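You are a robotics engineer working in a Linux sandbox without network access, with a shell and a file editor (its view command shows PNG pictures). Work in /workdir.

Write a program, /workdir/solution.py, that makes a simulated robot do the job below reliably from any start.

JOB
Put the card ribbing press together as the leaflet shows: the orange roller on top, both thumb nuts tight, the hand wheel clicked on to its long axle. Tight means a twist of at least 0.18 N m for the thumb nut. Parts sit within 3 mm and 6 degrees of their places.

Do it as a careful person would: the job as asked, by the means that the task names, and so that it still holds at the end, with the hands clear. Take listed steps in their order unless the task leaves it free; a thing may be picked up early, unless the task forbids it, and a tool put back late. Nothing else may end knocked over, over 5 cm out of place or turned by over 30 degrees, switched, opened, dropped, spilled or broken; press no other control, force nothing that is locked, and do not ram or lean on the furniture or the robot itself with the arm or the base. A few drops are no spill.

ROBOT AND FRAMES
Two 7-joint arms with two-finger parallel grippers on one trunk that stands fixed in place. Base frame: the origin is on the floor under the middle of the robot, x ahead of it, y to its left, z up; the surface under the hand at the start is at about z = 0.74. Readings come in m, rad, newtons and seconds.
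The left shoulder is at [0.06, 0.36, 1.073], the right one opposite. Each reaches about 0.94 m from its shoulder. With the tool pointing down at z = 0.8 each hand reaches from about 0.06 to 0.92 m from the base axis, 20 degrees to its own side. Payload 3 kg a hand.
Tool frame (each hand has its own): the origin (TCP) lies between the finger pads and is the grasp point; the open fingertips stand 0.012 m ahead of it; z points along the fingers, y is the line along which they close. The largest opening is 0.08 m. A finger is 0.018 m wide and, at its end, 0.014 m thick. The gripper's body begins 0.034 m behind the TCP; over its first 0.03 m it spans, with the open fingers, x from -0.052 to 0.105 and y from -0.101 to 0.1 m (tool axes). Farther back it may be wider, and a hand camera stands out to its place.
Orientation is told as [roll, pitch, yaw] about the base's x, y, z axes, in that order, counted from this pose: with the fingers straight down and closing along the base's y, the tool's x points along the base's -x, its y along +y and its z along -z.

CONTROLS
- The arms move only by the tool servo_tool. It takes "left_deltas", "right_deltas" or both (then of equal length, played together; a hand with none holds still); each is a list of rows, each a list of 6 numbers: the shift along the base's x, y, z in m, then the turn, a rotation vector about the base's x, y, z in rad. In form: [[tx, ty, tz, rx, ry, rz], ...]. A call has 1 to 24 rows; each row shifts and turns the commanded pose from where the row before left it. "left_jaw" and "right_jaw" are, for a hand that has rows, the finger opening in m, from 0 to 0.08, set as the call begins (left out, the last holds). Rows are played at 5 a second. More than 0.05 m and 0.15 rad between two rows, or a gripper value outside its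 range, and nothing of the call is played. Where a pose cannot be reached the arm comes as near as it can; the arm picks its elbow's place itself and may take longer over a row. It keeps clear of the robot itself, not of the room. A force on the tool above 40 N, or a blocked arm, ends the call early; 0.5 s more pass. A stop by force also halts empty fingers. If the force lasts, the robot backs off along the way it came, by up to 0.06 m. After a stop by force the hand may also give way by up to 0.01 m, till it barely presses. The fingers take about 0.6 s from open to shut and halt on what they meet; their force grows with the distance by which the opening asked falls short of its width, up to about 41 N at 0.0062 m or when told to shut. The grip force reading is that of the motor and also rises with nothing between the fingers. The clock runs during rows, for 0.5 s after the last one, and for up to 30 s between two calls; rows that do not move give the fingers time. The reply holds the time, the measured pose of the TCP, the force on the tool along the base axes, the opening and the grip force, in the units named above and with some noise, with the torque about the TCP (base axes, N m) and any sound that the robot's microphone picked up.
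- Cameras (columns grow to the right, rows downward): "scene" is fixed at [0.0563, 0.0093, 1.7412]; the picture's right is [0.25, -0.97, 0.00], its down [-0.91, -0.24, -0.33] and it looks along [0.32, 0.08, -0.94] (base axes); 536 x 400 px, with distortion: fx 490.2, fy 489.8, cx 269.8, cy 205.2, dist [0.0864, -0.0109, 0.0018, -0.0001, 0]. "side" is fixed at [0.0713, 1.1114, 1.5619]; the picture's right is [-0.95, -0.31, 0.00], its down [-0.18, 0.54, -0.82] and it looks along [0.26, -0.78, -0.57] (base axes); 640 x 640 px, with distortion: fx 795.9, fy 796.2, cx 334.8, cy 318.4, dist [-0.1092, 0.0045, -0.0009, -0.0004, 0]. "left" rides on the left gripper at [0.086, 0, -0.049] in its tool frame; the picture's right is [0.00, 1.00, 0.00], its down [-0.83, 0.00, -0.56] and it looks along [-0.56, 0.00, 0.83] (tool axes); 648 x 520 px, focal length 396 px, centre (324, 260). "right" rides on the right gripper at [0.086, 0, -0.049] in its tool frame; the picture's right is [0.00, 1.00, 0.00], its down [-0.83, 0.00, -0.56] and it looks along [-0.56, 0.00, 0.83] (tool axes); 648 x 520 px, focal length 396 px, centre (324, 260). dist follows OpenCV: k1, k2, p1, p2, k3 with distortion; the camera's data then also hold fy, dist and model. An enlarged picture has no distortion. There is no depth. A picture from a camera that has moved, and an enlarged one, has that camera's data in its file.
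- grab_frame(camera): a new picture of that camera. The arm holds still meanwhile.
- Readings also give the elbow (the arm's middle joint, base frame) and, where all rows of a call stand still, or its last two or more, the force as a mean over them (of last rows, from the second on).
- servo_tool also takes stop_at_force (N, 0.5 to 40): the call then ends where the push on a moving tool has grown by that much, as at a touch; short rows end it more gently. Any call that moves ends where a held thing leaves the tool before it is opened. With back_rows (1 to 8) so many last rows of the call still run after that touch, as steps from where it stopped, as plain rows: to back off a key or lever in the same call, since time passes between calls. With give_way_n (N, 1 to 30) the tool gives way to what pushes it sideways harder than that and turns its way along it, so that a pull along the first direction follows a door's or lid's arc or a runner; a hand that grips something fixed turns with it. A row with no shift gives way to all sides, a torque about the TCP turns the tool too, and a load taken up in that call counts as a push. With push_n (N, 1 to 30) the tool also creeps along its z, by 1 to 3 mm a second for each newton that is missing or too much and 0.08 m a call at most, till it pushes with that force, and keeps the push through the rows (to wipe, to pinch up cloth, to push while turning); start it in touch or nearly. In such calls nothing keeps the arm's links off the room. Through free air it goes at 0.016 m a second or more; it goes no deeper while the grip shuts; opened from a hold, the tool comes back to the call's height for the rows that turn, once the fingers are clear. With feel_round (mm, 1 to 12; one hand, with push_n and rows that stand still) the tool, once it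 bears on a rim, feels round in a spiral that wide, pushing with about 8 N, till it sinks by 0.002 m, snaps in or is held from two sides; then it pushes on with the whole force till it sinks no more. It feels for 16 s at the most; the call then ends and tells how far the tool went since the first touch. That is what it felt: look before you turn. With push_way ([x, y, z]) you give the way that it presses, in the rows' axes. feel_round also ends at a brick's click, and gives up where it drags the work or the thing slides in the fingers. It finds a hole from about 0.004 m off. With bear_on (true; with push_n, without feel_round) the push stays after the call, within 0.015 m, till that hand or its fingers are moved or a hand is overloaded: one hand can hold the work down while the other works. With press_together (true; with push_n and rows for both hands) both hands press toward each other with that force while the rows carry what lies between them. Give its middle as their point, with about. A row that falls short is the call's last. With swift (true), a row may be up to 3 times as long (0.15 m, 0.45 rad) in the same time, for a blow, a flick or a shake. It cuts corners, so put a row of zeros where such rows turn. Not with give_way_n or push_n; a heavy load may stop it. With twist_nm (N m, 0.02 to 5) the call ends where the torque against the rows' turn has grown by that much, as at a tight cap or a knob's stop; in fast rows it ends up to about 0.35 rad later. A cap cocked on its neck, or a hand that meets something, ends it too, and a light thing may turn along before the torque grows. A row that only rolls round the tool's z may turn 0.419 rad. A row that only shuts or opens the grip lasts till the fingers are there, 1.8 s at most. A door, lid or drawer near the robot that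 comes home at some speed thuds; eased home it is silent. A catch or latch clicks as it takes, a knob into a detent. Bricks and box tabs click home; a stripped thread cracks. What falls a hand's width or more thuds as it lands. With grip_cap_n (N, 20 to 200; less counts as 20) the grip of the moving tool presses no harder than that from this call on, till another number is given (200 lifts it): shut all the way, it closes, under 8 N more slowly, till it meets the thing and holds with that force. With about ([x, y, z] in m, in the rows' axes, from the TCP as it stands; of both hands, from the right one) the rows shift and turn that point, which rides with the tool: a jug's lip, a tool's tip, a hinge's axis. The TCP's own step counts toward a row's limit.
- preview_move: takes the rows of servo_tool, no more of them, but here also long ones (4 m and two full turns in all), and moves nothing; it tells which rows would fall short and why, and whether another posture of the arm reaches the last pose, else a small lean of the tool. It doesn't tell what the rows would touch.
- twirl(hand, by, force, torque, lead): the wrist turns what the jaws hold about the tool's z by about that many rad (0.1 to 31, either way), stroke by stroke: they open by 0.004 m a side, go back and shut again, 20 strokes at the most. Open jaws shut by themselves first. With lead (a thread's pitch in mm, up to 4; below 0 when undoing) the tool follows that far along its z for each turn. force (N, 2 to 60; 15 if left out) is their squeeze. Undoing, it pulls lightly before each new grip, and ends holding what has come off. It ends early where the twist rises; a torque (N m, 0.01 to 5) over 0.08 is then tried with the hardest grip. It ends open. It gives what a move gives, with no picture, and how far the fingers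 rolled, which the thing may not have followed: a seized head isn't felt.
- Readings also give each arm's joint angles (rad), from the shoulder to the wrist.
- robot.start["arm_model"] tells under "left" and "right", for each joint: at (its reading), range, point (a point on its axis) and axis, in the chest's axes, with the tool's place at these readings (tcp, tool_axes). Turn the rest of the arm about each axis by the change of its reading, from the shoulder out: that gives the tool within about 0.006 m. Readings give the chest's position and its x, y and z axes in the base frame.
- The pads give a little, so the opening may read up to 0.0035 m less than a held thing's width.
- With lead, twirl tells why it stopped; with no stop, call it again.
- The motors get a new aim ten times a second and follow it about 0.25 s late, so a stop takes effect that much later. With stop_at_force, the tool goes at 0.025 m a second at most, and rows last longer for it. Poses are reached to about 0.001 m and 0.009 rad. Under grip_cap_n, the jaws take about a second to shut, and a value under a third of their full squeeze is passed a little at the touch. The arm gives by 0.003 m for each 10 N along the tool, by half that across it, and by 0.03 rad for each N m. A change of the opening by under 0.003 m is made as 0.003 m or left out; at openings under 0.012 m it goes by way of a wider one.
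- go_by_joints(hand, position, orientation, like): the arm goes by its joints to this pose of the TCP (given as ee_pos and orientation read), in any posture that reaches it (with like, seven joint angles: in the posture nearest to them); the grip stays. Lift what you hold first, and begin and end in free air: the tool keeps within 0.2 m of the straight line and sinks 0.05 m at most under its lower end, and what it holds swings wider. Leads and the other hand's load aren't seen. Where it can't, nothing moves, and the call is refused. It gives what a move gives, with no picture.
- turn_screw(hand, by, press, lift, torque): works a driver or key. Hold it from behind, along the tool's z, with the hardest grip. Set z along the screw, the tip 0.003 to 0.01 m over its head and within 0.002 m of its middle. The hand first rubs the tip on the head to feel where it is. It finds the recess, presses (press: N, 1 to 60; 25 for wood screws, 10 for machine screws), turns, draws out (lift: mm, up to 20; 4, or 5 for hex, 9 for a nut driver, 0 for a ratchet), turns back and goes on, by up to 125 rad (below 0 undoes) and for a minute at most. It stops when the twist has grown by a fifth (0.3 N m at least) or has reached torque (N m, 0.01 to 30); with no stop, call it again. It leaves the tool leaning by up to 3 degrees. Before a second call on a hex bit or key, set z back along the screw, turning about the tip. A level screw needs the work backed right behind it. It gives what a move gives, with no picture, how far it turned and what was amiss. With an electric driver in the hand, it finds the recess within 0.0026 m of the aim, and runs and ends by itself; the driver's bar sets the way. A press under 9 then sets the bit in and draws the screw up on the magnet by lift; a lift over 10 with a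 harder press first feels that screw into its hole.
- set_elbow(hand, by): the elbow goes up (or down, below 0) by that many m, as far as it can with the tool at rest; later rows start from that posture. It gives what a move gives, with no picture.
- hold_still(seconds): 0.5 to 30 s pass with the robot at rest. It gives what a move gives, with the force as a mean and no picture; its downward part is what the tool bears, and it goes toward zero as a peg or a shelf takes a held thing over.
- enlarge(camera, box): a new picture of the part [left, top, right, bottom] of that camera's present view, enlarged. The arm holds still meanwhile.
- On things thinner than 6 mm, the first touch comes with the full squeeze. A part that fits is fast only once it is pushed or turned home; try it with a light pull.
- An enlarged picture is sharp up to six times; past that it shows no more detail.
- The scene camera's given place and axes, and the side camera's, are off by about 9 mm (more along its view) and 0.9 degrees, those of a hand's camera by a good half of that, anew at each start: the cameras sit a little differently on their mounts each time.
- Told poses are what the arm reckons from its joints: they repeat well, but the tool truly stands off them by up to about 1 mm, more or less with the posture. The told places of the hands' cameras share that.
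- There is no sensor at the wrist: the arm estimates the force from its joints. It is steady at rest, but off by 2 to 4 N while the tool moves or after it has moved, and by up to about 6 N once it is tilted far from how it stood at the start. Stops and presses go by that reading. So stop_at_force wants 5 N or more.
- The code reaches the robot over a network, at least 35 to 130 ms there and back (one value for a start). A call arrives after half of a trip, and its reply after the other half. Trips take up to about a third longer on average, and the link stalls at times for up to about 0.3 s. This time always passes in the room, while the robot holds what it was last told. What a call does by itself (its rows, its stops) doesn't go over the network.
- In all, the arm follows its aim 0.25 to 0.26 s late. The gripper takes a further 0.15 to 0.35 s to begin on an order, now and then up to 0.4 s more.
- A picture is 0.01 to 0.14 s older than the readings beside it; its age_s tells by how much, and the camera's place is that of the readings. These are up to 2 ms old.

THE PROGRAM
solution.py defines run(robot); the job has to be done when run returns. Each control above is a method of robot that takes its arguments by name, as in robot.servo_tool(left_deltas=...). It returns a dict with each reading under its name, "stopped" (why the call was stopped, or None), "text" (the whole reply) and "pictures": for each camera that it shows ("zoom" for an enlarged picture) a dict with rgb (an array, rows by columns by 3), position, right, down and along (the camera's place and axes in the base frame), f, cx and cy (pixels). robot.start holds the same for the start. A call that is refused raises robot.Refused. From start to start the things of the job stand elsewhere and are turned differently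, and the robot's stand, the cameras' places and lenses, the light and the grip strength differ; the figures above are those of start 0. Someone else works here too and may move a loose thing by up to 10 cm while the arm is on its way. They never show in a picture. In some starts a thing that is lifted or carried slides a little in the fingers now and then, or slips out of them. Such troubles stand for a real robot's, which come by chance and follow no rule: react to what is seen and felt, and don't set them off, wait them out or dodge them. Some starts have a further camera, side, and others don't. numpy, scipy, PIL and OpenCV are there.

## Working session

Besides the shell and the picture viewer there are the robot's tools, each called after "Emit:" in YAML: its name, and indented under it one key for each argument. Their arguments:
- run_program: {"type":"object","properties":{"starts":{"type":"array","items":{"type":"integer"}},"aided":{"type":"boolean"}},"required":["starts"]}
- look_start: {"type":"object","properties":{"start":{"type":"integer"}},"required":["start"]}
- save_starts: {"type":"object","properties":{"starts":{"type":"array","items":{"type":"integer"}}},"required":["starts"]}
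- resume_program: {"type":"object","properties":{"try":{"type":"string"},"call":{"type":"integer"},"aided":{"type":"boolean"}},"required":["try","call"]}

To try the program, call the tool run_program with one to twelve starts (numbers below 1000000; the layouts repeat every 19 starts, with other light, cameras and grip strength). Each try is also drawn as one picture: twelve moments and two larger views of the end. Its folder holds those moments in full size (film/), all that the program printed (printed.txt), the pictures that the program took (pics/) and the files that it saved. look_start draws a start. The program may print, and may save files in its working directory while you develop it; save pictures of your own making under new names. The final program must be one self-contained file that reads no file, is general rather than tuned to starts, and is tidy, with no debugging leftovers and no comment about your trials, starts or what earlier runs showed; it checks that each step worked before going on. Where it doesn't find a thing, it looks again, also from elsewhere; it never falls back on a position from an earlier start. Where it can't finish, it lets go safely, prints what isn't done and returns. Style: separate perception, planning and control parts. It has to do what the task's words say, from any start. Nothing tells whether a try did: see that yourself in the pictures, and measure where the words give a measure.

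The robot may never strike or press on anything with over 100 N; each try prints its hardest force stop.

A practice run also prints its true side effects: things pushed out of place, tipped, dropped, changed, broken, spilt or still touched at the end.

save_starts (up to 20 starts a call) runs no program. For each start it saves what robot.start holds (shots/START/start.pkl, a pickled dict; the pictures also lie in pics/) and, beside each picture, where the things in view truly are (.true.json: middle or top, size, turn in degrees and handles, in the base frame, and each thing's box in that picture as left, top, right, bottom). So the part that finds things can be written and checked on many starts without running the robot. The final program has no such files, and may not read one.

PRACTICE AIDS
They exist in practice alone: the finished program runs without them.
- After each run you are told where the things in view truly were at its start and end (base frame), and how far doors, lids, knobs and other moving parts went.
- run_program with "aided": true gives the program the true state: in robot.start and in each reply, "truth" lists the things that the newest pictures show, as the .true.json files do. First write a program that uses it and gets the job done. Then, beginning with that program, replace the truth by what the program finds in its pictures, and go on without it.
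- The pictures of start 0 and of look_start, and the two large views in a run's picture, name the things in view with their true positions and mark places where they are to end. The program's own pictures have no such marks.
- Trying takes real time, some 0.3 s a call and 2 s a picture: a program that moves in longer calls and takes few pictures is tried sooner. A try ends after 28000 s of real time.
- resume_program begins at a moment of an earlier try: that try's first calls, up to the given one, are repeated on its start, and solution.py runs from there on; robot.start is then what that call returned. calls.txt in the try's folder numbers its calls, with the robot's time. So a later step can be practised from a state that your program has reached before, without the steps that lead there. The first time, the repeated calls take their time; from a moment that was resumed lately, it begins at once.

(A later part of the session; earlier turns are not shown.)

```bash
cd /workdir && cat src/f_job.py
```

```text
# ======================================================================================
# Control: the job
# ======================================================================================

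# Where the left and the right hand look over the board from: x and y from its middle.
LOOKOUTS = (((-0.04, 0.22), (-0.04, -0.22)), ((0.06, 0.38), (0.04, -0.04)), ((0.04, 0.04), (0.06, -0.38)),
            ((-0.12, 0.3), (-0.12, -0.3)))
TIGHT, FIRM = 0.19, 0.3  # newton metres: what a nut has to bear, and what it is given if the grip allows
NUT_GRIP = shift(z=NUT.holds[0].point[2] * MM + PAD_MIDDLE) @ POINTING_DOWN
WHEEL_PUSH = 30  # newtons
PUSH_STEP = 3 * MM
AIMS = (0, 0, 1.8 * MM, -1.8 * MM)  # how far aside a part is offered to its seat, till it goes in
ATTEMPTS = 7


class Fitter:
    """Puts the press together."""

    def __init__(self, robot):
        self.link = Link(robot)
        chest = pose_of(robot.start["chest position"], Rotation.from_matrix(robot.start["chest axes"]).as_matrix().T)
        self.arms = [Arm(name, robot.start["arm_model"][name], chest) for name in HANDS]
        self.hands = {arm: Hand(self.link, arm) for arm in self.arms}
        self.scene = None
        self.wheel_clicked = False

    def other(self, hand):
        return next(other for other in self.hands.values() if other is not hand)

    # ---------- Getting about

    def travel(self, hand, goal, jaw=None):
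        terrain = Terrain(self.scene)
        if hand.load:
            hand.move(*plan_carry(hand.arm, terrain, hand.points, hand.load, hand.pose, goal), pace=0.4)
        else:
            hand.move(*plan_path(hand.arm, terrain, hand.points, hand.pose, goal), pace=1.0, jaw=jaw)

    def park(self, hand):
        goal = shift(0.27, hand.side * 0.72, 1.08) @ turn(z=hand.side) @ POINTING_DOWN
        if distance(hand.pose, goal) > 0.03:
            try:
                self.travel(hand, goal)
            except FellShort:
                hand.rise(max(goal[2, 3] - hand.pose[2, 3], 0.01), pace=0.8)
            if distance(hand.pose, goal) > 0.03 or hand.wound_up:
                hand.unwind(goal)

    # ---------- Looking

    def first_look(self):
        """Learns how the cameras sit on the hands, and where the board and the leaflet are."""
        for hand in self.hands.values():
            hand.move(raised(hand.pose, 1.15 - hand.pose[2, 3]), pace=1.0)
        for x, y, z in ((0.4, 0.22, 1.25), (0.5, 0.26, 1.2), (0.44, 0.3, 1.28)):
            for hand in sorted(self.hands.values(), key=lambda hand: hand.side * hand.pose[1, 3]):
                hand.move(shift(x, hand.side * y, z) @ turn(y=12 * DEG) @ POINTING_DOWN, pace=1.0, jaw=WIDEST_OPENING)
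            views = []
            for hand in self.hands.values():
                wide = hand.picture()
                found = fit_mount(wide, [hand.picture(box) for box in FINGER_BOXES], hand.opening)
                if found.match > 0.45:
                    hand.mount = found.pose
                    views.append(View(wide, hand.pose @ hand.mount, [(shape, hand.pose @ at) for shape, at in hand.carried]))
            board = find_board(views) if len(views) == len(HANDS) else None
            if board and board.match > 0.3:
                board = raised(board.pose, TABLE_HEIGHT + BOARD_THICKNESS - board.pose[2, 3])
                leaflet = find_leaflet(views, board)
                if leaflet.match > 0.3:
                    self.scene = Scene(board, leaflet.pose)
                    return
        raise Setback("the cameras do not show the fingers, the board and the leaflet")

    def views_of(self, hand, thing, count):
        """Views of the thing from several sides, taken one by one as they are asked for."""
        self.park(self.other(hand))
        for tool in plan_viewpoints(hand.arm, self.scene, thing, hand.mount, hand.carried,
                                    0.2 + thing.kind.shape.radius / 2)[:count]:
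            with contextlib.suppress(FellShort):
                self.travel(hand, tool, jaw=WIDEST_OPENING)
            yield hand.view()

    def overviews(self):
        """Views by hand, taken as they are asked for: from the lookouts, then from all round the frame."""
        for places in LOOKOUTS:
            goals = {hand: plan_lookout(hand.arm, self.scene, *place) for hand, place in zip(self.hands.values(), places)}
            for hand in sorted(goals, key=lambda hand: hand.side * (hand.pose[1, 3] - goals[hand][1, 3])):
                with contextlib.suppress(FellShort):
                    self.travel(hand, goals[hand], jaw=WIDEST_OPENING)
            yield {hand: hand.view() for hand in goals}
        for hand in self.hands.values() if self.scene.frame else ():
            yield from ({hand: view} for view in self.views_of(hand, self.scene.frame, 7))

    def survey(self):
        """Finds the frame and all loose parts anew, from as many places as it takes."""
        scene = self.scene
        found, doubtful = copy.copy(scene), []
        found.parts = [scene.frame] + scene.built_in if scene.built_in else []
        for number, views in enumerate(self.overviews()):
            if found.built_in:
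                found.follow_frame(best_fit(find_frame(found, [view], 0.12) for view in views.values()))
            if number == 0:
                found.parts = [part for part in found.parts if not knocked_out(part, views.values(), found)]
            for hand, view in views.items():
                doubtful += find_parts(view, hand.view_of_pixels, found)
            if not found.missing():
                break
        found.fill_up([(1, part) for part in scene.built_in] + doubtful)
        scene.parts = found.parts
        if scene.frame is None:
            raise Setback("the frame was not found")

    def sight_frame(self, views):
        """Brings the frame's pose up to date, and tells whether the views show it."""
        return self.scene.follow_frame(find_frame(self.scene, views, 0.02))

    def sight_load(self, hand):
        """Brings up to date how the part lies in the hand, and gives the view."""
        load = hand.load
        if not hand.has(hand.grip):
            raise Setback(f"the {load.kind.name} has slipped")
        view = hand.view()
        found = find_in_hand(load, view, hand.pose)
        if found.match < 0.35:
            raise Setback(f"the {load.kind.name} has shifted in the hand")
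        load.pose = load.kind.nearest(inverse(hand.pose) @ found.pose, load.pose)
        view.blockers.append((load.kind.shape, found.pose))
        return view

    def sits(self, part, seat, views):
        """Whether one of the views shows the part in its seat. Else the part gets the pose that they show."""
        for view in views:
            if self.sight_frame([view]):
                place = self.scene.frame.pose @ seat.pose
                found = find_in_seat(part, seat, view, self.scene)
                if found.match > FAIR_MATCH and found.edges > 15:
                    if distance(found.pose, place) < 3 * MM and part.kind.turned(found.pose, place) < 5 * DEG:
                        return True
                    part.pose = found.pose
        return False

    def confirm(self, hand, part, seat):
        """Draws the hand back from a part that it has let go, and looks whether the part sits in its seat."""
        hand.rise(0.06)
        if not self.sits(part, seat, itertools.chain([hand.view()], self.views_of(hand, part, 2))):
            raise Setback(f"the {part.kind.name} does not sit right")
        self.scene.note_seated(part, seat)

    # ---------- Taking and leaving parts

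    def reach_for(self, hand, transfer):
        """Brings the open fingers round the part, unless a close look finds that it lies otherwise than planned."""
        part, grip, scene = transfer.part, transfer.grip, self.scene
        way = plan_way_in(part.kind, transfer.source, grip)

        def tool_at(height):
            return shift(*height * way) @ part.kind.nearest(part.pose, transfer.source) @ grip.tool

        self.park(self.other(hand))
        self.travel(hand, tool_at(HOVER), jaw=grip.opening)
        above = hand.view()
        for view in itertools.chain([above], self.views_of(hand, part, 3)):
            found = find_again(part, view, scene)
            if found.match > 0.45:
                break
        else:
            raise Setback(f"the {part.kind.name} is not where it was")
        part.pose = found.pose
        if distance(part.pose, transfer.source) > 6 * MM or part.kind.turned(part.pose, transfer.source) > 7 * DEG:
            return False
        if view is not above:
            self.travel(hand, tool_at(HOVER), jaw=grip.opening)
        hand.move(tool_at(0.03))
        close = hand.view_of(apply(part.pose, part.kind.shape.corners))
        if fit_lying(part.kind, part.pose, close, scene.around(part)).match < 0.35:
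            return False
        part.pose = fit(part.kind.shape, part.pose, [view, close], 2 * MM, scene.around(part),
                        (0.005, 0.005, 0.002, 0.03, 0.03, 0.1), np.eye(4)).pose
        if hand.feel(tool_at(0.022), tool_at(0)) > 2.5 * MM:
            scene.failed_grips.append(tool_at(0))
            raise Setback(f"the hand met something on its way to the {part.kind.name}")
        return True

    def reach(self, planner):
        """Brings open fingers round a part as the planner proposes, and gives the hand and the plan."""
        for _ in range(4):
            transfer = planner()
            if not np.isfinite(transfer.cost):
                raise ShutIn("there is no way to take the part")
            if self.reach_for(self.hands[transfer.arm], transfer):
                return self.hands[transfer.arm], transfer
        raise Setback(f"the {transfer.part.kind.name} could not be made out")

    def take(self, planner):
        """Takes up a part as the planner proposes, and gives the hand and the plan."""
        hand, transfer = self.reach(planner)
        part, grip = transfer.part, transfer.grip
        way_out = part.pose[:3, 2] if part in dict(self.scene.arrivals(WHEEL_SEATS, 1)) else UP
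        hand.set_jaw(0)
        if not hand.has(grip):
            hand.set_jaw(max(grip.opening, hand.opening + FINGER_ROOM))
            self.scene.failed_grips.append(hand.pose)
            raise Setback(f"the fingers missed the {part.kind.name}")
        self.scene.parts.remove(part)
        hand.load, hand.grip = Thing(part.kind, inverse(grip.tool)), grip
        hand.move(shift(*0.025 * way_out) @ hand.pose, pace=0.2)
        self.sight_load(hand)
        return hand, transfer

    def let_go(self, hand, slide=0.0):
        """Opens the fingers a little and gives the part, which is back in the scene."""
        part = Thing(hand.load.kind, raised(hand.pose @ hand.load.pose, -slide))
        hand.set_jaw(max(hand.grip.opening, hand.opening + FINGER_ROOM))
        hand.load = None
        self.scene.parts.append(part)
        return part

    def put_down(self, hand, target=None):
        """Lays the part on the board: at the target if the grip allows, else wherever it does."""
        for _ in range(3):
            if target is None:
                target = plan_putting_down(hand.arm, self.scene, hand.load.kind, hand.present_grip, hand.pose)
            self.travel(hand, raised(target, 0.03) @ inverse(hand.load.pose))
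            with contextlib.suppress(Setback):
                self.sight_load(hand)
            tool = target @ inverse(hand.load.pose)
            if can_place(hand.arm, self.scene, hand.present_grip, raised(target, 3 * MM)):
                break
            target = None
        hand.feel(raised(tool, 0.02), raised(tool, -MM))
        self.let_go(hand)
        hand.rise(HOVER)

    def hand_over(self, giver, transfer):
        """Passes the part to the other hand, and gives that hand."""
        taker, grip, kind = self.other(giver), transfer.onward.grip, giver.load.kind
        waiting = transfer.onward.source @ grip.tool @ shift(z=-STAND_OFF)
        self.travel(giver, transfer.target @ transfer.grip.tool)
        self.sight_load(giver)
        self.travel(taker, waiting, jaw=grip.opening)
        tool = kind.nearest(giver.pose @ giver.load.pose, transfer.onward.source) @ grip.tool
        taker.move(tool @ shift(z=-0.035))
        if taker.feel(tool) < 2.5 * MM:
            taker.set_jaw(0)
        if not taker.has(grip):
            taker.set_jaw(grip.opening)
            taker.move(waiting)
            raise Setback(f"the {kind.name} could not be handed over")
        giver.set_jaw(giver.grip.opening)
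        giver.load, taker.load, taker.grip = None, Thing(kind, inverse(grip.tool)), grip
        giver.move(giver.pose @ shift(z=-STAND_OFF))
        self.park(giver)
        self.sight_load(taker)
        return taker

    def drag_free(self, parts):
        """Draws a part over the board under the fingertips, so that one of these can be taken."""
        plan = cheapest(plan_dragging(self.arms, self.scene, part) for part in parts)
        if np.isfinite(plan.cost):
            hand, tool = self.hands[plan.arm], plan.source @ plan.grip.tool
            self.park(self.other(hand))
            self.travel(hand, raised(tool, HOVER), jaw=plan.grip.opening)
            if hand.feel(raised(tool, -5 * MM)) < 0.012:
                pressing = raised(hand.pose, -2 * MM)
                hand.feel(pressing, plan.target @ inverse(plan.source) @ pressing, force=25)
            hand.rise(HOVER)

    def bring(self, seats, *extra_costs):
        """Gets a part for one of the seats into a hand, in a grip that can seat it."""
        def planner():
            parts = self.scene.loose(seats[0].kind)
            if not parts:
                raise Setback(f"no {seats[0].kind.name} was found")
            return plan_transfer(self.arms, self.scene, parts, seats, *extra_costs)

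        for _ in range(5):
            try:
                hand, transfer = self.take(planner)
            except ShutIn:
                self.drag_free(self.scene.loose(seats[0].kind))
                raise
            if transfer.seat:
                return hand, transfer
            if transfer.onward:
                self.put_down(self.hand_over(hand, transfer))
            else:
                self.put_down(hand, transfer.target)
        raise Setback(f"the {seats[0].kind.name} could not be turned the right way up")

    # ---------- Building parts in

    def approach(self, hand, transfer, aside=0.0):
        """A function that gives the tool's pose for a gap between the part and the place where it is let go.

        aside moves that place the way in which the part could have swung unseen between the pads.
        """
        place, way_out = inverse(self.scene.frame.pose) @ transfer.target, transfer.seat.way_out
        place = shift(*aside * np.cross(way_out, (place @ transfer.grip.tool)[:3, 1])) @ place
        return lambda gap: self.scene.frame.pose @ shift(*gap * way_out) @ place @ inverse(hand.load.pose)

    def line_up(self, hand, tool_at, gap):
        """Brings the part to this gap from its place, by sight."""
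        peek = plan_peek(hand.arm, self.scene, tool_at(gap + 0.045), hand.mount, hand.carried)
        self.travel(hand, peek)
        views = [self.sight_load(hand)]
        if not self.sight_frame(views):
            raise Setback("the frame is not where it was")
        if distance(peek, tool_at(gap + 0.045)) > 0.03:
            self.travel(hand, tool_at(gap + 0.03))
        hand.move(tool_at(gap))
        views.append(self.sight_load(hand))
        if not self.sight_frame(views):
            raise Setback("the frame is not where it was")
        if not can_place(hand.arm, self.scene, hand.present_grip, tool_at(1.5 * MM) @ hand.load.pose):
            raise Setback(f"the {hand.load.kind.name} has slid too far in the fingers")

    def lower_in(self, hand, transfer, short=2.5 * MM):
        """Lowers the part into the frame, to no more than short above the place where it is let go."""
        entry = transfer.seat.depth - transfer.slide
        for aside in AIMS:
            tool_at = self.approach(hand, transfer, aside)
            self.line_up(hand, tool_at, entry + 8 * MM)
            if hand.feel(tool_at(entry + 3 * MM), tool_at(-0.5 * MM)) < short:
                return
            hand.move(tool_at(entry + 0.02), pace=0.2)
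        raise Setback(f"the {hand.load.kind.name} does not go in")

    def build_in(self, seats):
        hand, transfer = self.bring(seats)
        self.lower_in(hand, transfer)
        self.confirm(hand, self.let_go(hand, transfer.slide), transfer.seat)

    def build_in_orange_roller(self, seats):
        """Its long axle goes to the end of the frame where the wheel can best be pushed on."""
        self.build_in([seats[wheel_end(self.arms, self.scene)]])

    def screw_on(self, seats):
        """Runs a nut down its stud till it is tight."""
        nut, seat = next(self.scene.arrivals(seats, 1), (None, None))
        if nut:
            hand, _ = self.reach(lambda: plan_transfer(self.arms, self.scene, [nut], [seat]))
        else:
            hand, nut, seat = self.start_nut(seats)
        self.tighten(hand, nut, self.scene.frame.pose @ seat.pose)
        self.confirm(hand, nut, seat)

    def start_nut(self, seats):
        """Sets a nut on a stud, and starts it on the thread with a turn about its own axis."""
        hand, transfer = self.bring(seats)
        self.lower_in(hand, transfer, short=8 * MM)
        room = np.clip(hand.arm.high[6] - hand.read("joint angles")[6], 0.1, 2)
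        hand.move(*hand.pose @ hand.load.pose @ nudges(0, 0, 0, 0, 0, np.linspace(0, -room, 12)) @ inverse(hand.load.pose),
                  pace=1.0)
        return hand, self.let_go(hand), transfer.seat

    def tighten(self, hand, nut, place):
        gap = nut.pose[2, 3] - place[2, 3]
        for _ in range(9):
            hand.move(NUT.nearest(raised(place, gap), hand.pose @ inverse(NUT_GRIP)) @ NUT_GRIP)
            rolled = hand.twirl(31, TIGHT)
            found = find_on_stud(place, hand.view())
            if found.match < FAIR_MATCH:
                raise Setback("the thumb nut has come off its stud")
            nut.pose, gap = found.pose, found.pose[2, 3] - place[2, 3]
            if np.isfinite(rolled) and gap < 2 * MM:
                hand.twirl(1, FIRM)
                if hand.twirl(1, TIGHT) < 0.15:
                    return
            elif np.isfinite(rolled):  # cross-threaded
                self.link("twirl", hand=hand.name, by=-3, lead=-NUT_PITCH, force=40)
                hand.set_jaw(hand.grip.opening)
        raise Setback("the thumb nut does not get tight")

    def brace(self, helper, seat, hand, tool):
        """Holds the press by its top plate, clear of the other hand's pose."""
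        scene = self.scene
        plan = plan_brace(helper.arm, scene, seat, hand.arm, tool)
        if not np.isfinite(plan.cost):
            raise Setback("there is no way to hold the press")
        hold = inverse(scene.frame.pose) @ plan.source @ plan.grip.tool
        self.travel(helper, raised(scene.frame.pose @ hold, 0.06), jaw=plan.grip.opening)
        self.sight_frame([helper.view()])
        if helper.feel(raised(scene.frame.pose @ hold, 0.03), scene.frame.pose @ hold) > 3 * MM:
            raise Setback("the hand met something on its way to the top plate")
        helper.set_jaw(0)
        if not helper.has(plan.grip):
            raise Setback("the fingers missed the top plate")

    def click_on(self, hand, tool_at, depth):
        """Slides the wheel over the axle, pushes harder step by step and eases off. Tells whether it clicked."""
        def clicked():
            return max(self.link.heard.rfind("snap"), self.link.heard.rfind("click")) > self.link.heard.rfind("pop")

        self.link.heard = ""
        gap = hand.feel(tool_at(depth + 4 * MM), tool_at(-4 * MM)) - 4 * MM
        if gap > depth - 6 * MM:
            return False
        step, steps = np.r_[(tool_at(0) - tool_at(PUSH_STEP))[:3, 3], 0, 0, 0], 0
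        while not clicked() and steps < 9 and np.linalg.norm(hand.read("wrist_force")) < WHEEL_PUSH:
            if hand.play([step.tolist(), STILL]):
                return clicked()
            steps += 1
        hand.play([(-step).tolist()] * (steps - clicked() * round(gap / PUSH_STEP)))
        return clicked()

    def push_on(self, seats):
        """One hand holds the press while the other pushes the wheel on till it clicks."""
        scene = self.scene
        seat = next(seat for seat, roller in zip(seats, ORANGE_ROLLER_SEATS) if scene.occupant(roller))
        hand, transfer = self.bring([seat], bracing_costs(self.arms, scene, seat))
        helper, tool_at = self.other(hand), self.approach(hand, transfer)
        self.line_up(hand, tool_at, seat.depth + 0.02)
        self.brace(helper, seat, hand, tool_at(0))
        for aside in AIMS:
            tool_at = self.approach(hand, transfer, aside)
            self.line_up(hand, tool_at, seat.depth + 8 * MM)
            if self.click_on(hand, tool_at, seat.depth):
                break
            hand.move(tool_at(seat.depth + 0.02), pace=0.2)
        else:
            raise Setback("the hand wheel does not click on")
        self.wheel_clicked = True
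        hand.move(tool_at(0), pace=0.1)  # draws the roller back to the middle of its play
        self.sight_frame([self.sight_load(hand)])
        hand.move(shift(*np.clip((tool_at(0) - hand.pose)[:3, 3], -1.5 * MM, 1.5 * MM)) @ hand.pose, pace=0.1)
        wheel = self.let_go(hand)
        self.withdraw(helper)
        self.park(helper)
        self.confirm(hand, wheel, seat)

    # ---------- The whole job

    def make_room(self, seats):
        """Moves away the loose parts that filling the seats would shut in."""
        for part in parts_shut_in(self.arms, self.scene, seats):
            def planner():
                return plan_setting_aside(self.arms, self.scene.with_filled(seats), part)

            if np.isfinite(planner().cost):
                hand, transfer = self.take(planner)
                self.put_down(hand, transfer.target)

    def withdraw(self, hand):
        """Opens a hand that carries nothing, and lifts it clear."""
        if hand.pose[2, 3] < TABLE_HEIGHT + 0.14:
            if hand.read("grasp_force") > 5:
                hand.set_jaw(hand.opening + 2 * FINGER_ROOM)
            hand.rise(0.06)

    def free_hands(self):
        """Gets both hands empty and clear of the work."""
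        for hand in sorted(self.hands.values(), key=lambda hand: hand.load is not None):
            if hand.load and self.wheel_clicked:
                self.let_go(hand)
            if hand.load:
                self.park(self.other(hand))
                hand.set_jaw(0)
            if hand.load and hand.opening > MM:
                self.put_down(hand)
            else:
                hand.load = None
                self.withdraw(hand)
            if self.scene and hand.wound_up:
                self.park(hand)

    def persist(self, action, recovery):
        """Does the action, and after each setback frees the hands, recovers and tries again."""
        for attempt in range(ATTEMPTS):
            try:
                if attempt:
                    self.free_hands()
                    recovery()
                return action()
            except Setback as setback:
                print(f"Setback: {setback}")
                if attempt == ATTEMPTS - 1:
                    raise

    def next_step(self):
        """The free seats of the leaflet's first step that is not done, and the way to fill one."""
        for seats, count, action in ((LOWER_BLOCK_SEATS, 2, self.build_in), (GREY_ROLLER_SEATS, 1, self.build_in),
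                                     (PLATFORM_SEATS, 2, self.build_in), (UPPER_BLOCK_SEATS, 2, self.build_in),
                                     (ORANGE_ROLLER_SEATS, 1, self.build_in_orange_roller),
                                     (PLATE_SEATS, 1, self.build_in), (NUT_SEATS, 2, self.screw_on),
                                     (WHEEL_SEATS, 1, self.push_on)):
            free = [seat for seat in seats if not self.scene.occupant(seat)]
            if len(seats) - len(free) < count:
                return free, action
        return [], None

    def fit_next_part(self):
        seats, action = self.next_step()
        if seats:
            self.make_room(seats)
            action(seats)

    def look_again(self):
        """Surveys the table after a setback. A part may have come to sit in its seat all the same."""
        self.survey()
        for part, seat in self.scene.arrivals(self.next_step()[0], 0):
            if part.kind not in (NUT, WHEEL) or self.wheel_clicked:
                self.scene.note_seated(part, seat)

    def assemble(self):
        if self.scene is None:
            self.persist(self.first_look, self.free_hands)
            self.persist(self.survey, self.free_hands)
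            self.scene.note_cradles()
        for _ in range(2 * sum(kind.count for kind in KIT)):
            self.persist(self.fit_next_part, self.look_again)

    def stand_clear(self):
        self.free_hands()
        for hand in self.hands.values() if self.scene else ():
            self.park(hand)

    def left_to_do(self):
        built_in = [part.kind for part in self.scene.built_in] if self.scene else []
        return [kind.name for kind in KIT if kind is not FRAME and built_in.count(kind) < kind.count]


def run(robot):
    fitter = Fitter(robot)
    with contextlib.suppress(Setback):
        fitter.assemble()
    with contextlib.suppress(Setback):
        fitter.persist(fitter.stand_clear, fitter.free_hands)
    left = fitter.left_to_do()
    print(f"Not finished. Still to be fitted: {', '.join(left)}" if left else "The press is assembled.")
```

```bash
cd /workdir && cat src/e_control.py && cat dev/tail.py && cat dev/s.sh dev/g.sh dev/touch.py
```

```text
# ======================================================================================
# Control: one hand
# ======================================================================================

STILL = [0.0] * 6
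TOUCH = 8  # newtons


class Setback(Exception):
    """A step went wrong in a way that a fresh look and another attempt may put right."""


class FellShort(Setback):
    """The arm could not get to where it was sent."""


class ShutIn(Setback):
    """A part lies where the fingers cannot get round it."""


class Link:
    """The robot's controls and its newest readings."""

    def __init__(self, robot):
        self.robot = robot
        self.reading = robot.start
        self.heard = ""  # the sounds that the microphone has picked up

    def __call__(self, control, **arguments):
        try:
            reply = getattr(self.robot, control)(**arguments)
        except self.robot.Refused as refusal:
            raise Setback(f"{control} was refused: {refusal}") from refusal
        if "left_ee_pos" in reply:
            self.reading = reply
        self.heard += reply.get("heard") or ""
        return reply


def rows_along(path, pace):
    """Rows for servo_tool that follow the poses, starting and ending gently. Full pace is 1."""
    efforts = [max(distance(a, b) / 0.045, angle(a, b) / 0.14, 1e-6) / pace for a, b in zip(path, path[1:])]
    marks = np.r_[0, np.cumsum(efforts)]
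    count = int(marks[-1]) + 2
    strides = np.minimum(np.minimum(np.arange(count), np.arange(count)[::-1]) + 1, 2)
    places = np.interp(np.r_[0, np.cumsum(strides)] / strides.sum() * marks[-1], marks, np.arange(len(path)))
    legs = np.minimum(places.astype(int), len(path) - 2)
    poses = [blend(path[leg], path[leg + 1], place - leg) for leg, place in zip(legs, places)]
    return [np.r_[b[:3, 3] - a[:3, 3], rotvec(b @ inverse(a))].tolist() for a, b in zip(poses, poses[1:])]


class Hand:
    def __init__(self, link, arm):
        self.link, self.arm, self.name = link, arm, arm.name
        self.side = np.sign(arm.points[0, 1])
        self.mount = NOMINAL_MOUNT
        self.load = None  # the part that it holds, with its pose in the tool's axes
        self.grip = None

    def read(self, name):
        return np.array(self.link.reading[f"{self.name}_{name}"])

    @property
    def pose(self):
        return pose_of(self.read("ee_pos"), Rotation.from_euler("xyz", self.read("orientation")).as_matrix()) @ POINTING_DOWN

    @property
    def opening(self):
        return float(self.read("opening"))

    @property
    def wound_up(self):
        """Whether the elbow or the wrist has rolled far out of the easy posture."""
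        return np.any(np.abs(self.read("joint angles")[[2, 4]]) > (0.5, 1))

    @property
    def points(self):
        """Points on the hand and on what it holds."""
        points = hand_points(round(self.opening, 2))
        return points if self.load is None else np.vstack([points, apply(self.load.pose, self.load.kind.cloud)])

    @property
    def carried(self):
        """The bodies that ride before the camera, in the tool's axes."""
        return [(FINGER, pose) for pose in finger_poses(self.opening)] + ([self.load.body] if self.load else [])

    @property
    def present_grip(self):
        return Grip(self.grip.hold, inverse(self.load.pose))

    def play(self, rows, jaw=None, **options):
        """Plays rows and tells why they were stopped, if they were."""
        if jaw is not None:
            options[f"{self.name}_jaw"] = float(min(jaw, WIDEST_OPENING))
        for start in range(0, len(rows), 24):
            stopped = self.link("servo_tool", **{f"{self.name}_deltas": rows[start:start + 24]}, **options)["stopped"]
            if stopped:
                return stopped
        return None

    def move(self, *path, pace=0.5, jaw=None):
        """Moves through free air and comes to rest."""
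        stopped = self.play(rows_along([self.pose, *path], pace) + [STILL], jaw)
        if stopped:
            raise Setback(stopped.split(";")[0])
        if distance(self.pose, path[-1]) > 6 * MM or angle(self.pose, path[-1]) > 3 * DEG:
            self.play(rows_along([self.pose, path[-1]], 0.3) + [STILL])
        if distance(self.pose, path[-1]) > 6 * MM:
            self.arm.shunned.append(path[-1])
            raise FellShort(f"the {self.name} hand fell short")

    def rise(self, by, pace=0.3):
        """Goes straight up, as far as the arm allows."""
        with contextlib.suppress(FellShort):
            self.move(raised(self.pose, by), pace=pace)

    def unwind(self, goal):
        """Goes to a pose in free air by the joints, into the arm's easy posture."""
        self.link("go_by_joints", hand=self.name, position=goal[:3, 3].tolist(),
                  orientation=Rotation.from_matrix((goal @ POINTING_DOWN)[:3, :3]).as_euler("xyz").tolist(),
                  like=self.arm.solve(goal[None])[0][0].tolist())

    def feel(self, *path, force=TOUCH):
        """Moves slowly till the end or a touch, and tells how far from the end it stopped."""
        self.play(rows_along([self.pose, *path], 0.11), stop_at_force=force)
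        return distance(self.pose, path[-1])

    def set_jaw(self, opening):
        self.play([STILL], jaw=opening)

    def twirl(self, by, torque):
        """Screws on what is between the fingers. Tells how far they rolled till it bore the torque, if it did."""
        reply = self.link("twirl", hand=self.name, by=by, lead=NUT_PITCH, torque=torque)
        return reply["fingers rolled"] if "torque asked for" in (reply["stopped"] or "") else np.inf

    def has(self, grip):
        """Whether the shut fingers stand as wide as this grip needs."""
        return -4.5 < self.opening / MM - grip.hold.width < 2

    def picture(self, box=None):
        if box is None:
            return self.link("grab_frame", camera=self.name)["pictures"][self.name]
        return self.link("enlarge", camera=self.name, box=[int(side) for side in box])["pictures"]["zoom"]

    def view(self, box=None):
        tool = self.pose
        return View(self.picture(box), tool @ self.mount, [(shape, tool @ pose) for shape, pose in self.carried[:2]])

    def view_of_pixels(self, pixels):
        """An enlarged view that holds these pixels of the plain one."""
        low, high = np.clip([pixels.min(axis=0), pixels.max(axis=0)], 0, PICTURE_SIZE)
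        half = np.clip(np.max((high - low + 30) * 1.15 / PICTURE_SIZE), 1 / 6, 1) * PICTURE_SIZE / 2
        middle = np.clip((low + high) / 2, half, PICTURE_SIZE - half)
        return self.view(np.r_[middle - half, middle + half])

    def view_of(self, points):
        local = apply(inverse(self.pose @ self.mount), points)
        return self.view_of_pixels(FOCAL_LENGTH * local[:, :2] / np.maximum(local[:, 2:], 0.01) + PICTURE_SIZE / 2)


# ---- dev tail
import pickle as _pk, sys as _sys, time as _tm, traceback as _tb, base64 as _b64
np.set_printoptions(suppress=True,linewidth=200,precision=2)
_L=dict(calls=[],views=[],states=[]); _txt=open('dev.txt','w'); _F=[None]
_SEATS=LOWER_BLOCK_SEATS+GREY_ROLLER_SEATS+PLATFORM_SEATS+UPPER_BLOCK_SEATS+ORANGE_ROLLER_SEATS+PLATE_SEATS+NUT_SEATS+WHEEL_SEATS
_KINDS=list(KIT)+[BOARD,LEAFLET_SPACE,ROLLER_CRADLE,WHEEL_CRADLE]
def _log(*a):
    t=_F[0].link.reading.get('time',0) if _F[0] else 0
    _txt.write(f'[{len(_L["calls"])} {t:.0f}s] '+' '.join(str(x) for x in a)+'\n'); _txt.flush()
_print=print
def print(*a): _log('PRINT',*a); _print(*[str(x)[:160] for x in a])
def _th(t): return (_KINDS.index(t.kind),t.pose.tolist(),_SEATS.index(t.seat) if t.seat else None)
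def _un(t): return Thing(_KINDS[t[0]],np.array(t[1]),None if t[2] is None else _SEATS[t[2]])
def _state(f):
    s=f.scene
    return dict(call=len(_L['calls']),model=_L['model'],hands=[(h.mount.tolist(),h.load and _th(h.load),h.load and grips_of(h.load.kind).index(h.grip)) for h in f.hands.values()],
        scene=s and (s.board.tolist(),[_th(t) for t in s.fixtures],[_th(t) for t in s.parts]))
def _restore(f,st):
    for h,(m,l,g) in zip(f.hands.values(),st['hands']):
        h.mount=np.array(m); h.load=l and _un(l); h.grip=l and grips_of(h.load.kind)[g]
    b,fx,ps=st['scene']; f.scene=Scene(np.array(b),np.array(fx[1][1])); f.scene.fixtures=[_un(t) for t in fx]; f.scene.parts=[_un(t) for t in ps]
_call=Link.__call__
def _call2(self,control,**a):
    _L['states'].append(_state(_F[0]))
    r=_call(self,control,**a)
    _L['calls'].append((control,a,{k:v for k,v in r.items() if k!='pictures'},[{k:v for k,v in p.items() if k!='rgb'} for p in (r.get('pictures') or {}).values()]))
    _x={k:v for k,v in r.items() if v!='' and not k.startswith(('left','right','chest','text','truth','pictures','time','stopped','stops so'))}
    if _x: _log('  extra',_x)
    if r.get('stopped'): _log('  stopped:',r['stopped'][:200])
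    return r
Link.__call__=_call2
_view=Hand.view
def _view2(self,box=None):
    v=_view(self,box); v.call=len(_L['calls']); v.truth=_L['calls'][-1][2].get('truth')
    _L['views'].append(dict(call=v.call,hand=self.name,tool=self.pose,pose=v.pose,opening=self.opening)); return v
Hand.view=_view2
def _wrap(owner,name,show):
    f=getattr(owner,name) if not isinstance(owner,dict) else owner[name]
    def g(*a,**k):
        t=_tm.process_time(); r=f(*a,**k)
        try: m=show(r,_sys._getframe(1).f_code.co_name,*a,**k)
        except Exception as e: m='logging Error '+repr(e)
        if m: _log(name,m,f'({_tm.process_time()-t:.0f}s)' if _tm.process_time()-t>3 else '')
        return r
    owner.__setitem__(name,g) if isinstance(owner,dict) else setattr(owner,name,g)
def _err(kind,pose,view):
    T=[t for t in getattr(view,'truth',None) or [] if t['name'].split()[-1]==kind.name.split()[-1]]
    if not T: return ''
    mid=apply(pose,(kind.shape.low+kind.shape.high)/2); t=min(T,key=lambda t:np.linalg.norm(mid-t['centre']))
    return f"err {np.round((mid-t['centre'])*1000,1)} t{tilt(pose)/DEG:.0f}/{t['tilt']}"
def _draw(view,shape,pose,others):
    if not hasattr(view,'call'): return
    if not hasattr(view,'drawn'): view.drawn=view.rgb[:,:,::-1].copy(); view.n=0
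    col=[(0,0,255),(255,0,255),(0,255,0),(255,0,0)][view.n%4]; view.n+=1
    for p in view.project(apply(pose,shape.points[visible_edges(shape,pose,view,others)])): cv2.circle(view.drawn,(int(p[0]*16),int(p[1]*16)),14,col,-1,cv2.LINE_AA,4)
    cv2.imwrite(f'o{view.call:03d}.jpg',view.drawn[::-1,::-1])
def _fit_line(kind,r,pose,view,others=()):
    _draw(view,kind.shape,r.pose,others)
    return f"{kind.name.split()[-1]} m={r.match:.2f} n={r.edges} d={distance(pose,r.pose)*1000:.1f}/{kind.turned(r.pose,pose)/DEG:.1f} {_err(kind,r.pose,view)}"
_G=globals()
_wrap(_G,'fit',lambda r,w,shape,pose,views,*a,**k:w=='reach_for' and _fit_line([x for x in KIT if x.shape is shape][0],r,pose,views[-1]))
_wrap(_G,'fit_mount',lambda r,*a:f'{r.match:.2f}'); _wrap(_G,'find_board',lambda r,*a:f'{r.match:.2f} {r.pose[:3,3]}')
_wrap(_G,'identify',lambda r,w,kinds,close,*a,**k:w=='find_parts' and (_draw(close,r[0].shape,r[1].pose,()),f"{r[0].name} m={r[1].match:.2f} at {np.round(r[1].pose[:3,3]*1000)} tilt {tilt(r[1].pose)/DEG:.0f} {_err(r[0],r[1].pose,close)}")[1])
_wrap(_G,'find_again',lambda r,w,p,v,s:_fit_line(p.kind,r,p.pose,v))
_wrap(_G,'find_in_hand',lambda r,w,p,v,t:_fit_line(p.kind,r,t@p.pose,v))
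_wrap(_G,'find_frame',lambda r,w,s,v,reach:_fit_line(FRAME,r,s.frame.pose,v[-1],s.around(s.frame)))
_wrap(_G,'find_in_seat',lambda r,w,p,seat,v,s:_fit_line(p.kind,r,s.frame.pose@seat.pose,v,s.around(p)))
_wrap(_G,'find_on_stud',lambda r,w,p,v:_fit_line(NUT,r,p,v)+f' gap {(r.pose-p)[2,3]*1000:.1f}')
_showtr=lambda t,*a,**k:'NONE' if not np.isfinite(t.cost) else f"{t.part.kind.name} {t.cost:.1f} {t.arm.name} hold {np.round(t.grip.hold.point).astype(int)} gc {t.grip.cost:.1f} tilt {180-tilt(t.source@t.grip.tool)/DEG:.0f} "+('' if t.target is None else f"{180-tilt(t.target@t.grip.tool)/DEG:.0f} slide {t.slide*1000:.0f} {'' if t.seat else 'STOPOVER'}")
_wrap(_G,'plan_transfer',_showtr); _wrap(_G,'plan_dragging',lambda t,*a:_showtr(t)+('' if t.target is None else f' DRAG {(t.target-t.source)[:2,3]*1000}')); _wrap(_G,'plan_handover',_showtr); _wrap(_G,'plan_brace',lambda t,w,*a,**k:w=='brace' and _showtr(t))
_wrap(Hand,'feel',lambda r,w,h,*p,**k:f"{w} short {r*1000:.1f} F {h.read('wrist_force')}")
_wrap(Hand,'set_jaw',lambda r,w,h,o:f"{h.name} {h.opening*1000:.1f} {h.read('grasp_force')}N" if o==0 else None)
_init=Fitter.__init__
def _init2(self,robot):
    if _RESUME: robot.start['arm_model']=_RESUME['model']
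    _L['model']=robot.start['arm_model']; _init(self,robot); _F[0]=self
    if _RESUME: _restore(self,_RESUME)
Fitter.__init__=_init2
_run=run
def run(robot):
    if _RESUME and 'left_ee_pos' not in robot.start: robot.start.update(robot.hold_still(seconds=0.5))
    try: (_EXPERIMENT or _run)(robot)
    except Exception: _log(_tb.format_exc()); _print(_tb.format_exc()[-600:])
    finally: _log('END'); _pk.dump(_L,open('log.pkl','wb'))
_EXPERIMENT=None
#!/bin/bash
# s.sh GLOB : short digest of runs
for d in /workdir/runs/$1; do echo "== $(basename $d)"; grep -E "PRINT|heard|Error|DROP|STOPOVER|plan_transfer NONE|DRAG" $d/dev.txt | grep -v "assembled\|Setback: x$\|thud\|'snap'" | cut -c1-${2:-130} | head -${3:-14}; done
g(){ awk -F'[][ ]' -v a=$2 -v b=$3 '$2>=a && $2<=b' /workdir/runs/$1/dev.txt | grep -E "$4" | sed 's/ [0-9]*s\]/]/; s/PRINT //; s/Setback: //; s/plan_transfer/plan/' | cut -c1-120; }
"""touch.py RUN hand call... : what is near the hand / load"""
from R import *
r=Run(sys.argv[1]); h=sys.argv[2]
def tool(c,h):
    q=r.L['calls'][c-1][2]; return pose_of(q[h+'_ee_pos'],Rotation.from_euler('xyz',q[h+'_orientation']).as_matrix())@POINTING_DOWN,q[h+'_opening']
for c in map(int,sys.argv[3:]):
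    sc=r.scene(c); t,o=tool(c,h); q=r.L['calls'][c-1][2]
    l=r.state(c)['hands'][HANDS.index(h)][1]; l=l and un(l); F=inverse(sc.frame.pose)
    print(c,'tool in frame',(F@t)[:3,3]*1000,'x',(F@t)[:3,0],'z',(F@t)[:3,2],'load',l and (F@t@l.pose)[:3,3]*1000,q[h+'_ft_torque'])
    for nm,P in [('hand',hand_points(round(o,4)))]+([('load',apply(l.pose,l.kind.cloud))] if l else []):
      for th in sc.parts+sc.fixtures:
        g=th.kind.shape.gap(apply(inverse(th.pose)@t,P))
        if g.min()<0.012: print('   ',nm,th.kind.name,round(g.min()*1000,1),'tool pt',P[g.argmin()]*1000,'frame pt',apply(F@t,P[g.argmin()])*1000)
```

```bash
cd /workdir && cat src/b_models.py
```

```text
# ======================================================================================
# Models of the kit and of the hand (dimensions in millimetres)
# ======================================================================================

TABLE_HEIGHT = 0.74
BOARD_HALF = np.array([170, 430]) * MM
BOARD_THICKNESS = 8 * MM
MAT_THICKNESS = 1.2 * MM
NUT_PITCH = 1.0
HALF_TURN = turn(z=np.pi)
UP = np.array([0.0, 0.0, 1.0])


def prism(outline, ys):
    return np.array([(x, y, z) for x, z in outline for y in ys], float) * MM


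def frame_shape():
    insets = [(3 * (1 - np.cos(a)), 3 * (1 - np.sin(a))) for a in np.linspace(0, np.pi / 2, 5)]
    base = np.vstack([box((i - 95, 95 - i), (i - 68, 68 - i), (2 + j, 14 - j)) for i, j in insets])
    half = [box((68, 82), (-10.5, 10.5), (14, 24)),
            lathe([(2.9, 90.5), (2.9, 106.2), (2.1, 107)], (75, 19.5), sides=16)]
    for s in (1, -1):
        half += [np.vstack([box((68, 82), (s * 10.5, s * 28.5), (14, 88.2)),
                            box((69.5, 80.5), (s * 12, s * 27), (90.5,))]),
                 box((-34.65, 34.65), (46.5 + s * 17.05, 46.5 + s * 15.3), (14, 22.1)),
                 box((s * 34.65, s * 32.9), (31.2, 61.8), (14, 22.1))]
    return Shape([base] + half + [corners * (-1, -1, 1) for corners in half], spacing=3 * MM)


def block_shape():
    solids = []
    for xs, y in (((-7.6, 7.6), 10), ((7.6, 13), 15), ((-7.6, -13), 15)):
        solids.append(box(xs, (-y, y), (-15, -0.5)))
        solids += [np.vstack([box(xs, (s * 5.4, s * y), (-0.5, 12)), box(xs, (s * 7.2, s * y), (15,))])
                   for s in (1, -1)]
    return Shape(solids)


def platform_shape():
    walls = [box((s * 51.4, s * 57), (-24.9, 24.9), (15, 28.6)) for s in (1, -1)]
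    return Shape([box((-30, 30), (-12.5, 12.5), (-29, 10.4)), box((-57, 57), (-24.9, 24.9), (10.4, 15))] + walls,
                 spacing=2 * MM, tolerance=0.7 * MM)


def roller_shape(long_end):
    axles = [lathe([(4.8, s * 60), (4.8, s * (end - 1.5)), (3.3, s * end)], sides=24)
             for s, end in ((1, long_end), (-1, 90))]
    return Shape([lathe([(14.45, -60), (14.45, 60)])] + axles)


def plate_shape():
    return Shape([box((-88, 88), (-28, 28), (-2, 8))] + [box((s * 69, s * 81), (-9, 9), (-8, -2)) for s in (1, -1)],
                 holes=[(s * 75, s * 19.5, z, 3.65, up) for s in (1, -1) for z, up in ((8, 1), (-2, -1))],
                 spacing=2.5 * MM)


def nut_shape():
    return Shape([lathe([(13.05, -3), (13.05, 7)]), lathe([(8, -7), (8, -3)], sides=32)],
                 holes=[(0, 0, 7, 3.35, 1), (0, 0, -7, 3.35, -1)], spacing=1.2 * MM)


def wheel_shape():
    profile = [(26.2, -11), (26.2, 7.7), (26, 8.5), (25.5, 9), (24.7, 9.3), (13, 10.6), (1, 11)]
    return Shape([lathe(profile)], holes=[(0, 0, -11, 5.35, -1)])


def finger_shape():
    """The finger on the tool's +y side, with its pad at y = 0."""
    tip = [(8.8, 8.2), (7.6, 10.5), (4.5, 11.85)]
    outline = [(s * x, z) for s in (1, -1) for x, z in [(8.8, -5.8)] + tip]
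    solids = [prism(outline, (1.6, 9.5)), prism(outline, (9.52, 14.4)),
              np.vstack([box((-8.8, 8.8), (8.2, 15.4), (-5.8,)), box((-10.5, 10.5), (18, 25.3), (-23,))])]
    for s in (1, -1):
        corner = [(s * x, z) for x, z in tip]
        solids += [np.vstack([prism([(s * g, -5.8), (s * 8.8, -5.8), (s * g, 3 - g), (s * 8.8, 3 - g)], (y,))
                              for g, y in ((0, 1.6), (2.25, 0))]),
                   np.vstack([prism([(s * g, 11.85), (s * g, 3 + g), (s * 8.8, 3 + g)] + corner, (y,))
                              for g, y in ((0, 1.6), (2.25, 0))])]
    return Shape(solids, spacing=0.8 * MM)


def surface_points(solids, spacing):
    """Points spread over the faces of solids, for tests of clearance."""
    points = []
    for solid in solids:
        for a, b, c in solid.corners[solid.triangles]:
            n = int(max(np.linalg.norm(b - a), np.linalg.norm(c - a), np.linalg.norm(c - b)) / spacing) + 1
            i, j = np.triu_indices(n + 1)
            points.append(a + np.outer(i, b - a) / n + np.outer(n - j, c - a) / n)
    points = np.vstack([solid.corners for solid in solids] + points)
    return points[np.unique(np.round(points / spacing), axis=0, return_index=True)[1]]


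@dataclass(eq=False)
class Hold:
    """A way to take a part: where the middle of the pads goes and along which axis they close."""
    point: tuple
    axis: tuple
    width: float
    cost: float = 0.0
    for_seating: bool = True


@dataclass(eq=False)
class Kind:
    """A kind of thing. rests are the directions in it that can point up when it lies still."""
    name: str
    shape: Shape
    colour: str = ""
    count: int = 1
    round: bool = False
    reversible: bool = False
    rests: tuple = ((0, 0, 1),)
    holds: tuple = ()
    spacing: float = 3 * MM
    good_match: float = 0.58  # less for things with rounded or shiny edges, which show badly

    def __post_init__(self):
        self.cloud = surface_points(self.shape.solids, self.spacing)
        a, b, c = np.sort(self.shape.high - self.shape.low)
        self.least_area, self.most_area = a * c, b * c
        self.aspects = {}  # the edges that show from each direction, filled in as they are needed

    def likes(self, pose):
        """The poses in which the part looks the same; of a round part, one has its y level."""
        if not self.round:
            return [pose, pose @ HALF_TURN]
        ends = [pose, pose @ turn(x=np.pi)] if self.reversible else [pose]
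        return [end @ turn(z=np.arctan2(end[2, 1], end[2, 0]) + spin * DEG)
                for end in ends for spin in range(0, 360, 15)]

    def nearest(self, pose, to):
        """Of the poses in which the part looks the same, the one that is turned least from another."""
        if not self.round:
            return min(self.likes(pose), key=lambda like: angle(like, to))
        axis = -pose[:3, 2] if self.reversible and pose[:3, 2] @ to[:3, 2] < 0 else pose[:3, 2]
        return pose_of(pose[:3, 3], (swing(to[:3, 2], axis) @ to)[:3, :3])

    def turned(self, a, b):
        """The angle between two poses of the part, leaving out turns that make no difference."""
        return angle(self.nearest(a, b), b)


ROLLER_HOLDS = tuple(Hold((0, 0, z), (0, 1, 0), 29, min((z / 20) ** 2, 2 + abs(z) / 100), abs(z) < 20)
                     for z in (0, 10, -10, 30, -30, 48, -48))
FRAME = Kind("press frame", frame_shape(), "teal", spacing=4 * MM, good_match=0.45)
BLOCK = Kind("bearing block", block_shape(), "brass", 4, rests=((0, 0, 1), (1, 0, 0), (0, 1, 0), (0, 0, -1)),
             holds=(Hold((0, 0, 7), (1, 0, 0), 26), Hold((0, 0, -5), (1, 0, 0), 26, 0.5, False),
                    *(Hold((x, 0, z), (0, 1, 0), 30, 0.5, False) for x in (9, -9) for z in (8, -8))))
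PLATFORM = Kind("feed platform", platform_shape(), "white", 2,
                rests=((0, 0, 1), (0, 0.95, 0.31), (0.82, 0, 0.56), (0, 0, -1)),
                holds=(Hold((0, 0, 17), (0, 1, 0), 50, 0.5), Hold((0, 0, -19), (1, 0, 0), 60, 1.0, False),
                       *(Hold((x, y, 26.5), (1, 0, 0), 5.5, 0.3) for x in (54.2, -54.2) for y in (8, -8))),
                good_match=0.62)
GREY_ROLLER = Kind("grey roller", roller_shape(90), "white", round=True, reversible=True, rests=((1, 0, 0),),
                   holds=ROLLER_HOLDS, good_match=0.5)
ORANGE_ROLLER = Kind("orange roller", roller_shape(108), "orange", round=True, rests=((1, 0, 0),),
                     holds=ROLLER_HOLDS, good_match=0.38)
PLATE = Kind("top plate", plate_shape(), "teal", rests=((0, 0, 1), (0, 0, -1)),
             holds=tuple(Hold((x, 0, z), (0, 1, 0), 56, abs(x) / 30, z > 0)
                         for z in (4.5, -3) for x in (0, 20, -20, 45, -45)))
NUT = Kind("thumb nut", nut_shape(), "brass", 2, round=True, rests=((0, 0, 1), (0.6, 0, 0.8), (0, 0, -1), (1, 0, 0)),
           holds=(Hold((0, 0, 5.5), (0, 1, 0), 26), Hold((0, 0, -4), (0, 1, 0), 26, 1.5, False)))
WHEEL = Kind("hand wheel", wheel_shape(), "white", round=True, rests=((1, 0, 0), (0, 0, 1), (0, 0, -1)),
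             holds=(Hold((0, 0, 0), (0, 1, 0), 52.4),))
KIT = (FRAME, PLATE, ORANGE_ROLLER, PLATFORM, GREY_ROLLER, WHEEL, BLOCK, NUT)

# Things that only stand in the way. A cradle has the axes of the part in it, x pointing up.
BOARD = Kind("board", Shape([box((-170, 170), (-430, 430), (-1, 0))], spacing=8 * MM), spacing=50 * MM)
LEAFLET = Kind("leaflet", Shape([prism([(0, 8), (0.5, 7.7), (150, 265), (150.5, 264.7)], (-210, 210))], spacing=6 * MM),
               spacing=50 * MM)
LEAFLET_SPACE = Kind("space round the leaflet", Shape([box((5 * k - 8, 200), (-218, 218), (0, 17 + 8.6 * k))
                                                       for k in range(30)], spacing=1), spacing=1)
ROLLER_CRADLE = Kind("cradle", Shape([box((-17, -6), (-18, 18), (s * 30, s * 47)) for s in (1, -1)]))
WHEEL_CRADLE = Kind("cradle", Shape([box((-28, -12), (s * 10, s * 28), (-12, 12)) for s in (1, -1)]))
CRADLES = {GREY_ROLLER: ROLLER_CRADLE, ORANGE_ROLLER: ROLLER_CRADLE, WHEEL: WHEEL_CRADLE}

# The hand, in the tool's axes.
FINGER = finger_shape()
PAD_MIDDLE, FINGERTIP = 3 * MM, 12 * MM
WIDEST_OPENING = 0.08
POINTING_DOWN = pose_of(rotation=np.diag([-1.0, 1.0, -1.0]))
HAND_BODY = np.array([[(-21, -102, -98), (21, 102, -34.5)], [(-53, -19, -86), (-21, 19, -47)],
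                      [(66, -16, -86), (106, 16, -46)], [(21, -8, -102), (70, 8, -66)],
                      [(-55, -90, -290), (55, 90, -98)]]) * MM
FINGER_BODY = np.array([[(-8.8, 0, -6), (8.8, 14.5, 9)], [(-6, 0, 9), (6, 14.5, 12.2)],
                        [(-10, 8, -15), (10, 21, -6)], [(-10.5, 11, -35), (10.5, 26.5, -15)]]) * MM


def hand_boxes(opening):
    """The hand as boxes, each given by its lowest and its highest corner."""
    finger = FINGER_BODY + (0, opening / 2, 0)
    return np.vstack([finger, np.sort(finger * (1, -1, 1), axis=1), HAND_BODY])


@lru_cache(maxsize=None)
def hand_points(opening):
    solids = [Solid(box(*corners.T / MM)) for corners in hand_boxes(opening)]
    return np.vstack([surface_points(solids[:8], 3 * MM), surface_points(solids[8:-1], 5 * MM),
                      surface_points(solids[-1:], 15 * MM)])


def finger_poses(opening):
    return [shift(y=opening / 2), HALF_TURN @ shift(y=opening / 2)]


@dataclass(eq=False)
class Seat:
    """Where a part belongs, in the frame's axes."""
    kind: Kind
    pose: np.ndarray
    depth: float  # how far the part goes in after it first meets the frame
    slides: tuple = (0,)  # the heights from which it may be left to slide home, in millimetres

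    @property
    def way_out(self):
        return self.pose[:3, 2] if self.kind is WHEEL else UP


def pair_of_seats(kind, place, depth, slides=(0,), lying=False):
    """A seat, and its twin on the other side of the frame."""
    pose = shift(*np.multiply(place, MM)) @ turn(y=np.pi / 2 * lying)
    return [Seat(kind, side @ pose, depth * MM, slides) for side in (np.eye(4), HALF_TURN)]


LOWER_BLOCK_SEATS = pair_of_seats(BLOCK, (75, 0, 39), 66.5, (0, 26, 30, 34, 40))
GREY_ROLLER_SEATS = pair_of_seats(GREY_ROLLER, (0, 0, 44), 50, (0, 4, 8), lying=True)[:1]
PLATFORM_SEATS = pair_of_seats(PLATFORM, (0, 46.5, 43), 18, (0, 4, 8))
UPPER_BLOCK_SEATS = pair_of_seats(BLOCK, (75, 0, 69), 36.5, (0, 4, 10))
ORANGE_ROLLER_SEATS = pair_of_seats(ORANGE_ROLLER, (0, 0, 74), 20, (0, 4), lying=True)
PLATE_SEATS = pair_of_seats(PLATE, (0, 0, 92.5), 16.5)[:1]
NUT_SEATS = pair_of_seats(NUT, (75, 19.5, 107.5), 6.5)
WHEEL_SEATS = pair_of_seats(WHEEL, (103, 0, 74), 16, lying=True)


@dataclass(eq=False)
class Thing:
    kind: Kind
    pose: np.ndarray
    seat: Seat = None  # once it is built in

    @property
    def position(self):
        return self.pose[:3, 3]

    @property
    def body(self):
        return self.kind.shape, self.pose

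    def is_near(self, other, gap):
        """Whether it could come within this gap of another thing, were they turned toward each other."""
        return other is not self and distance(self.pose, other.pose) < self.kind.shape.radius + other.kind.shape.radius + gap
```

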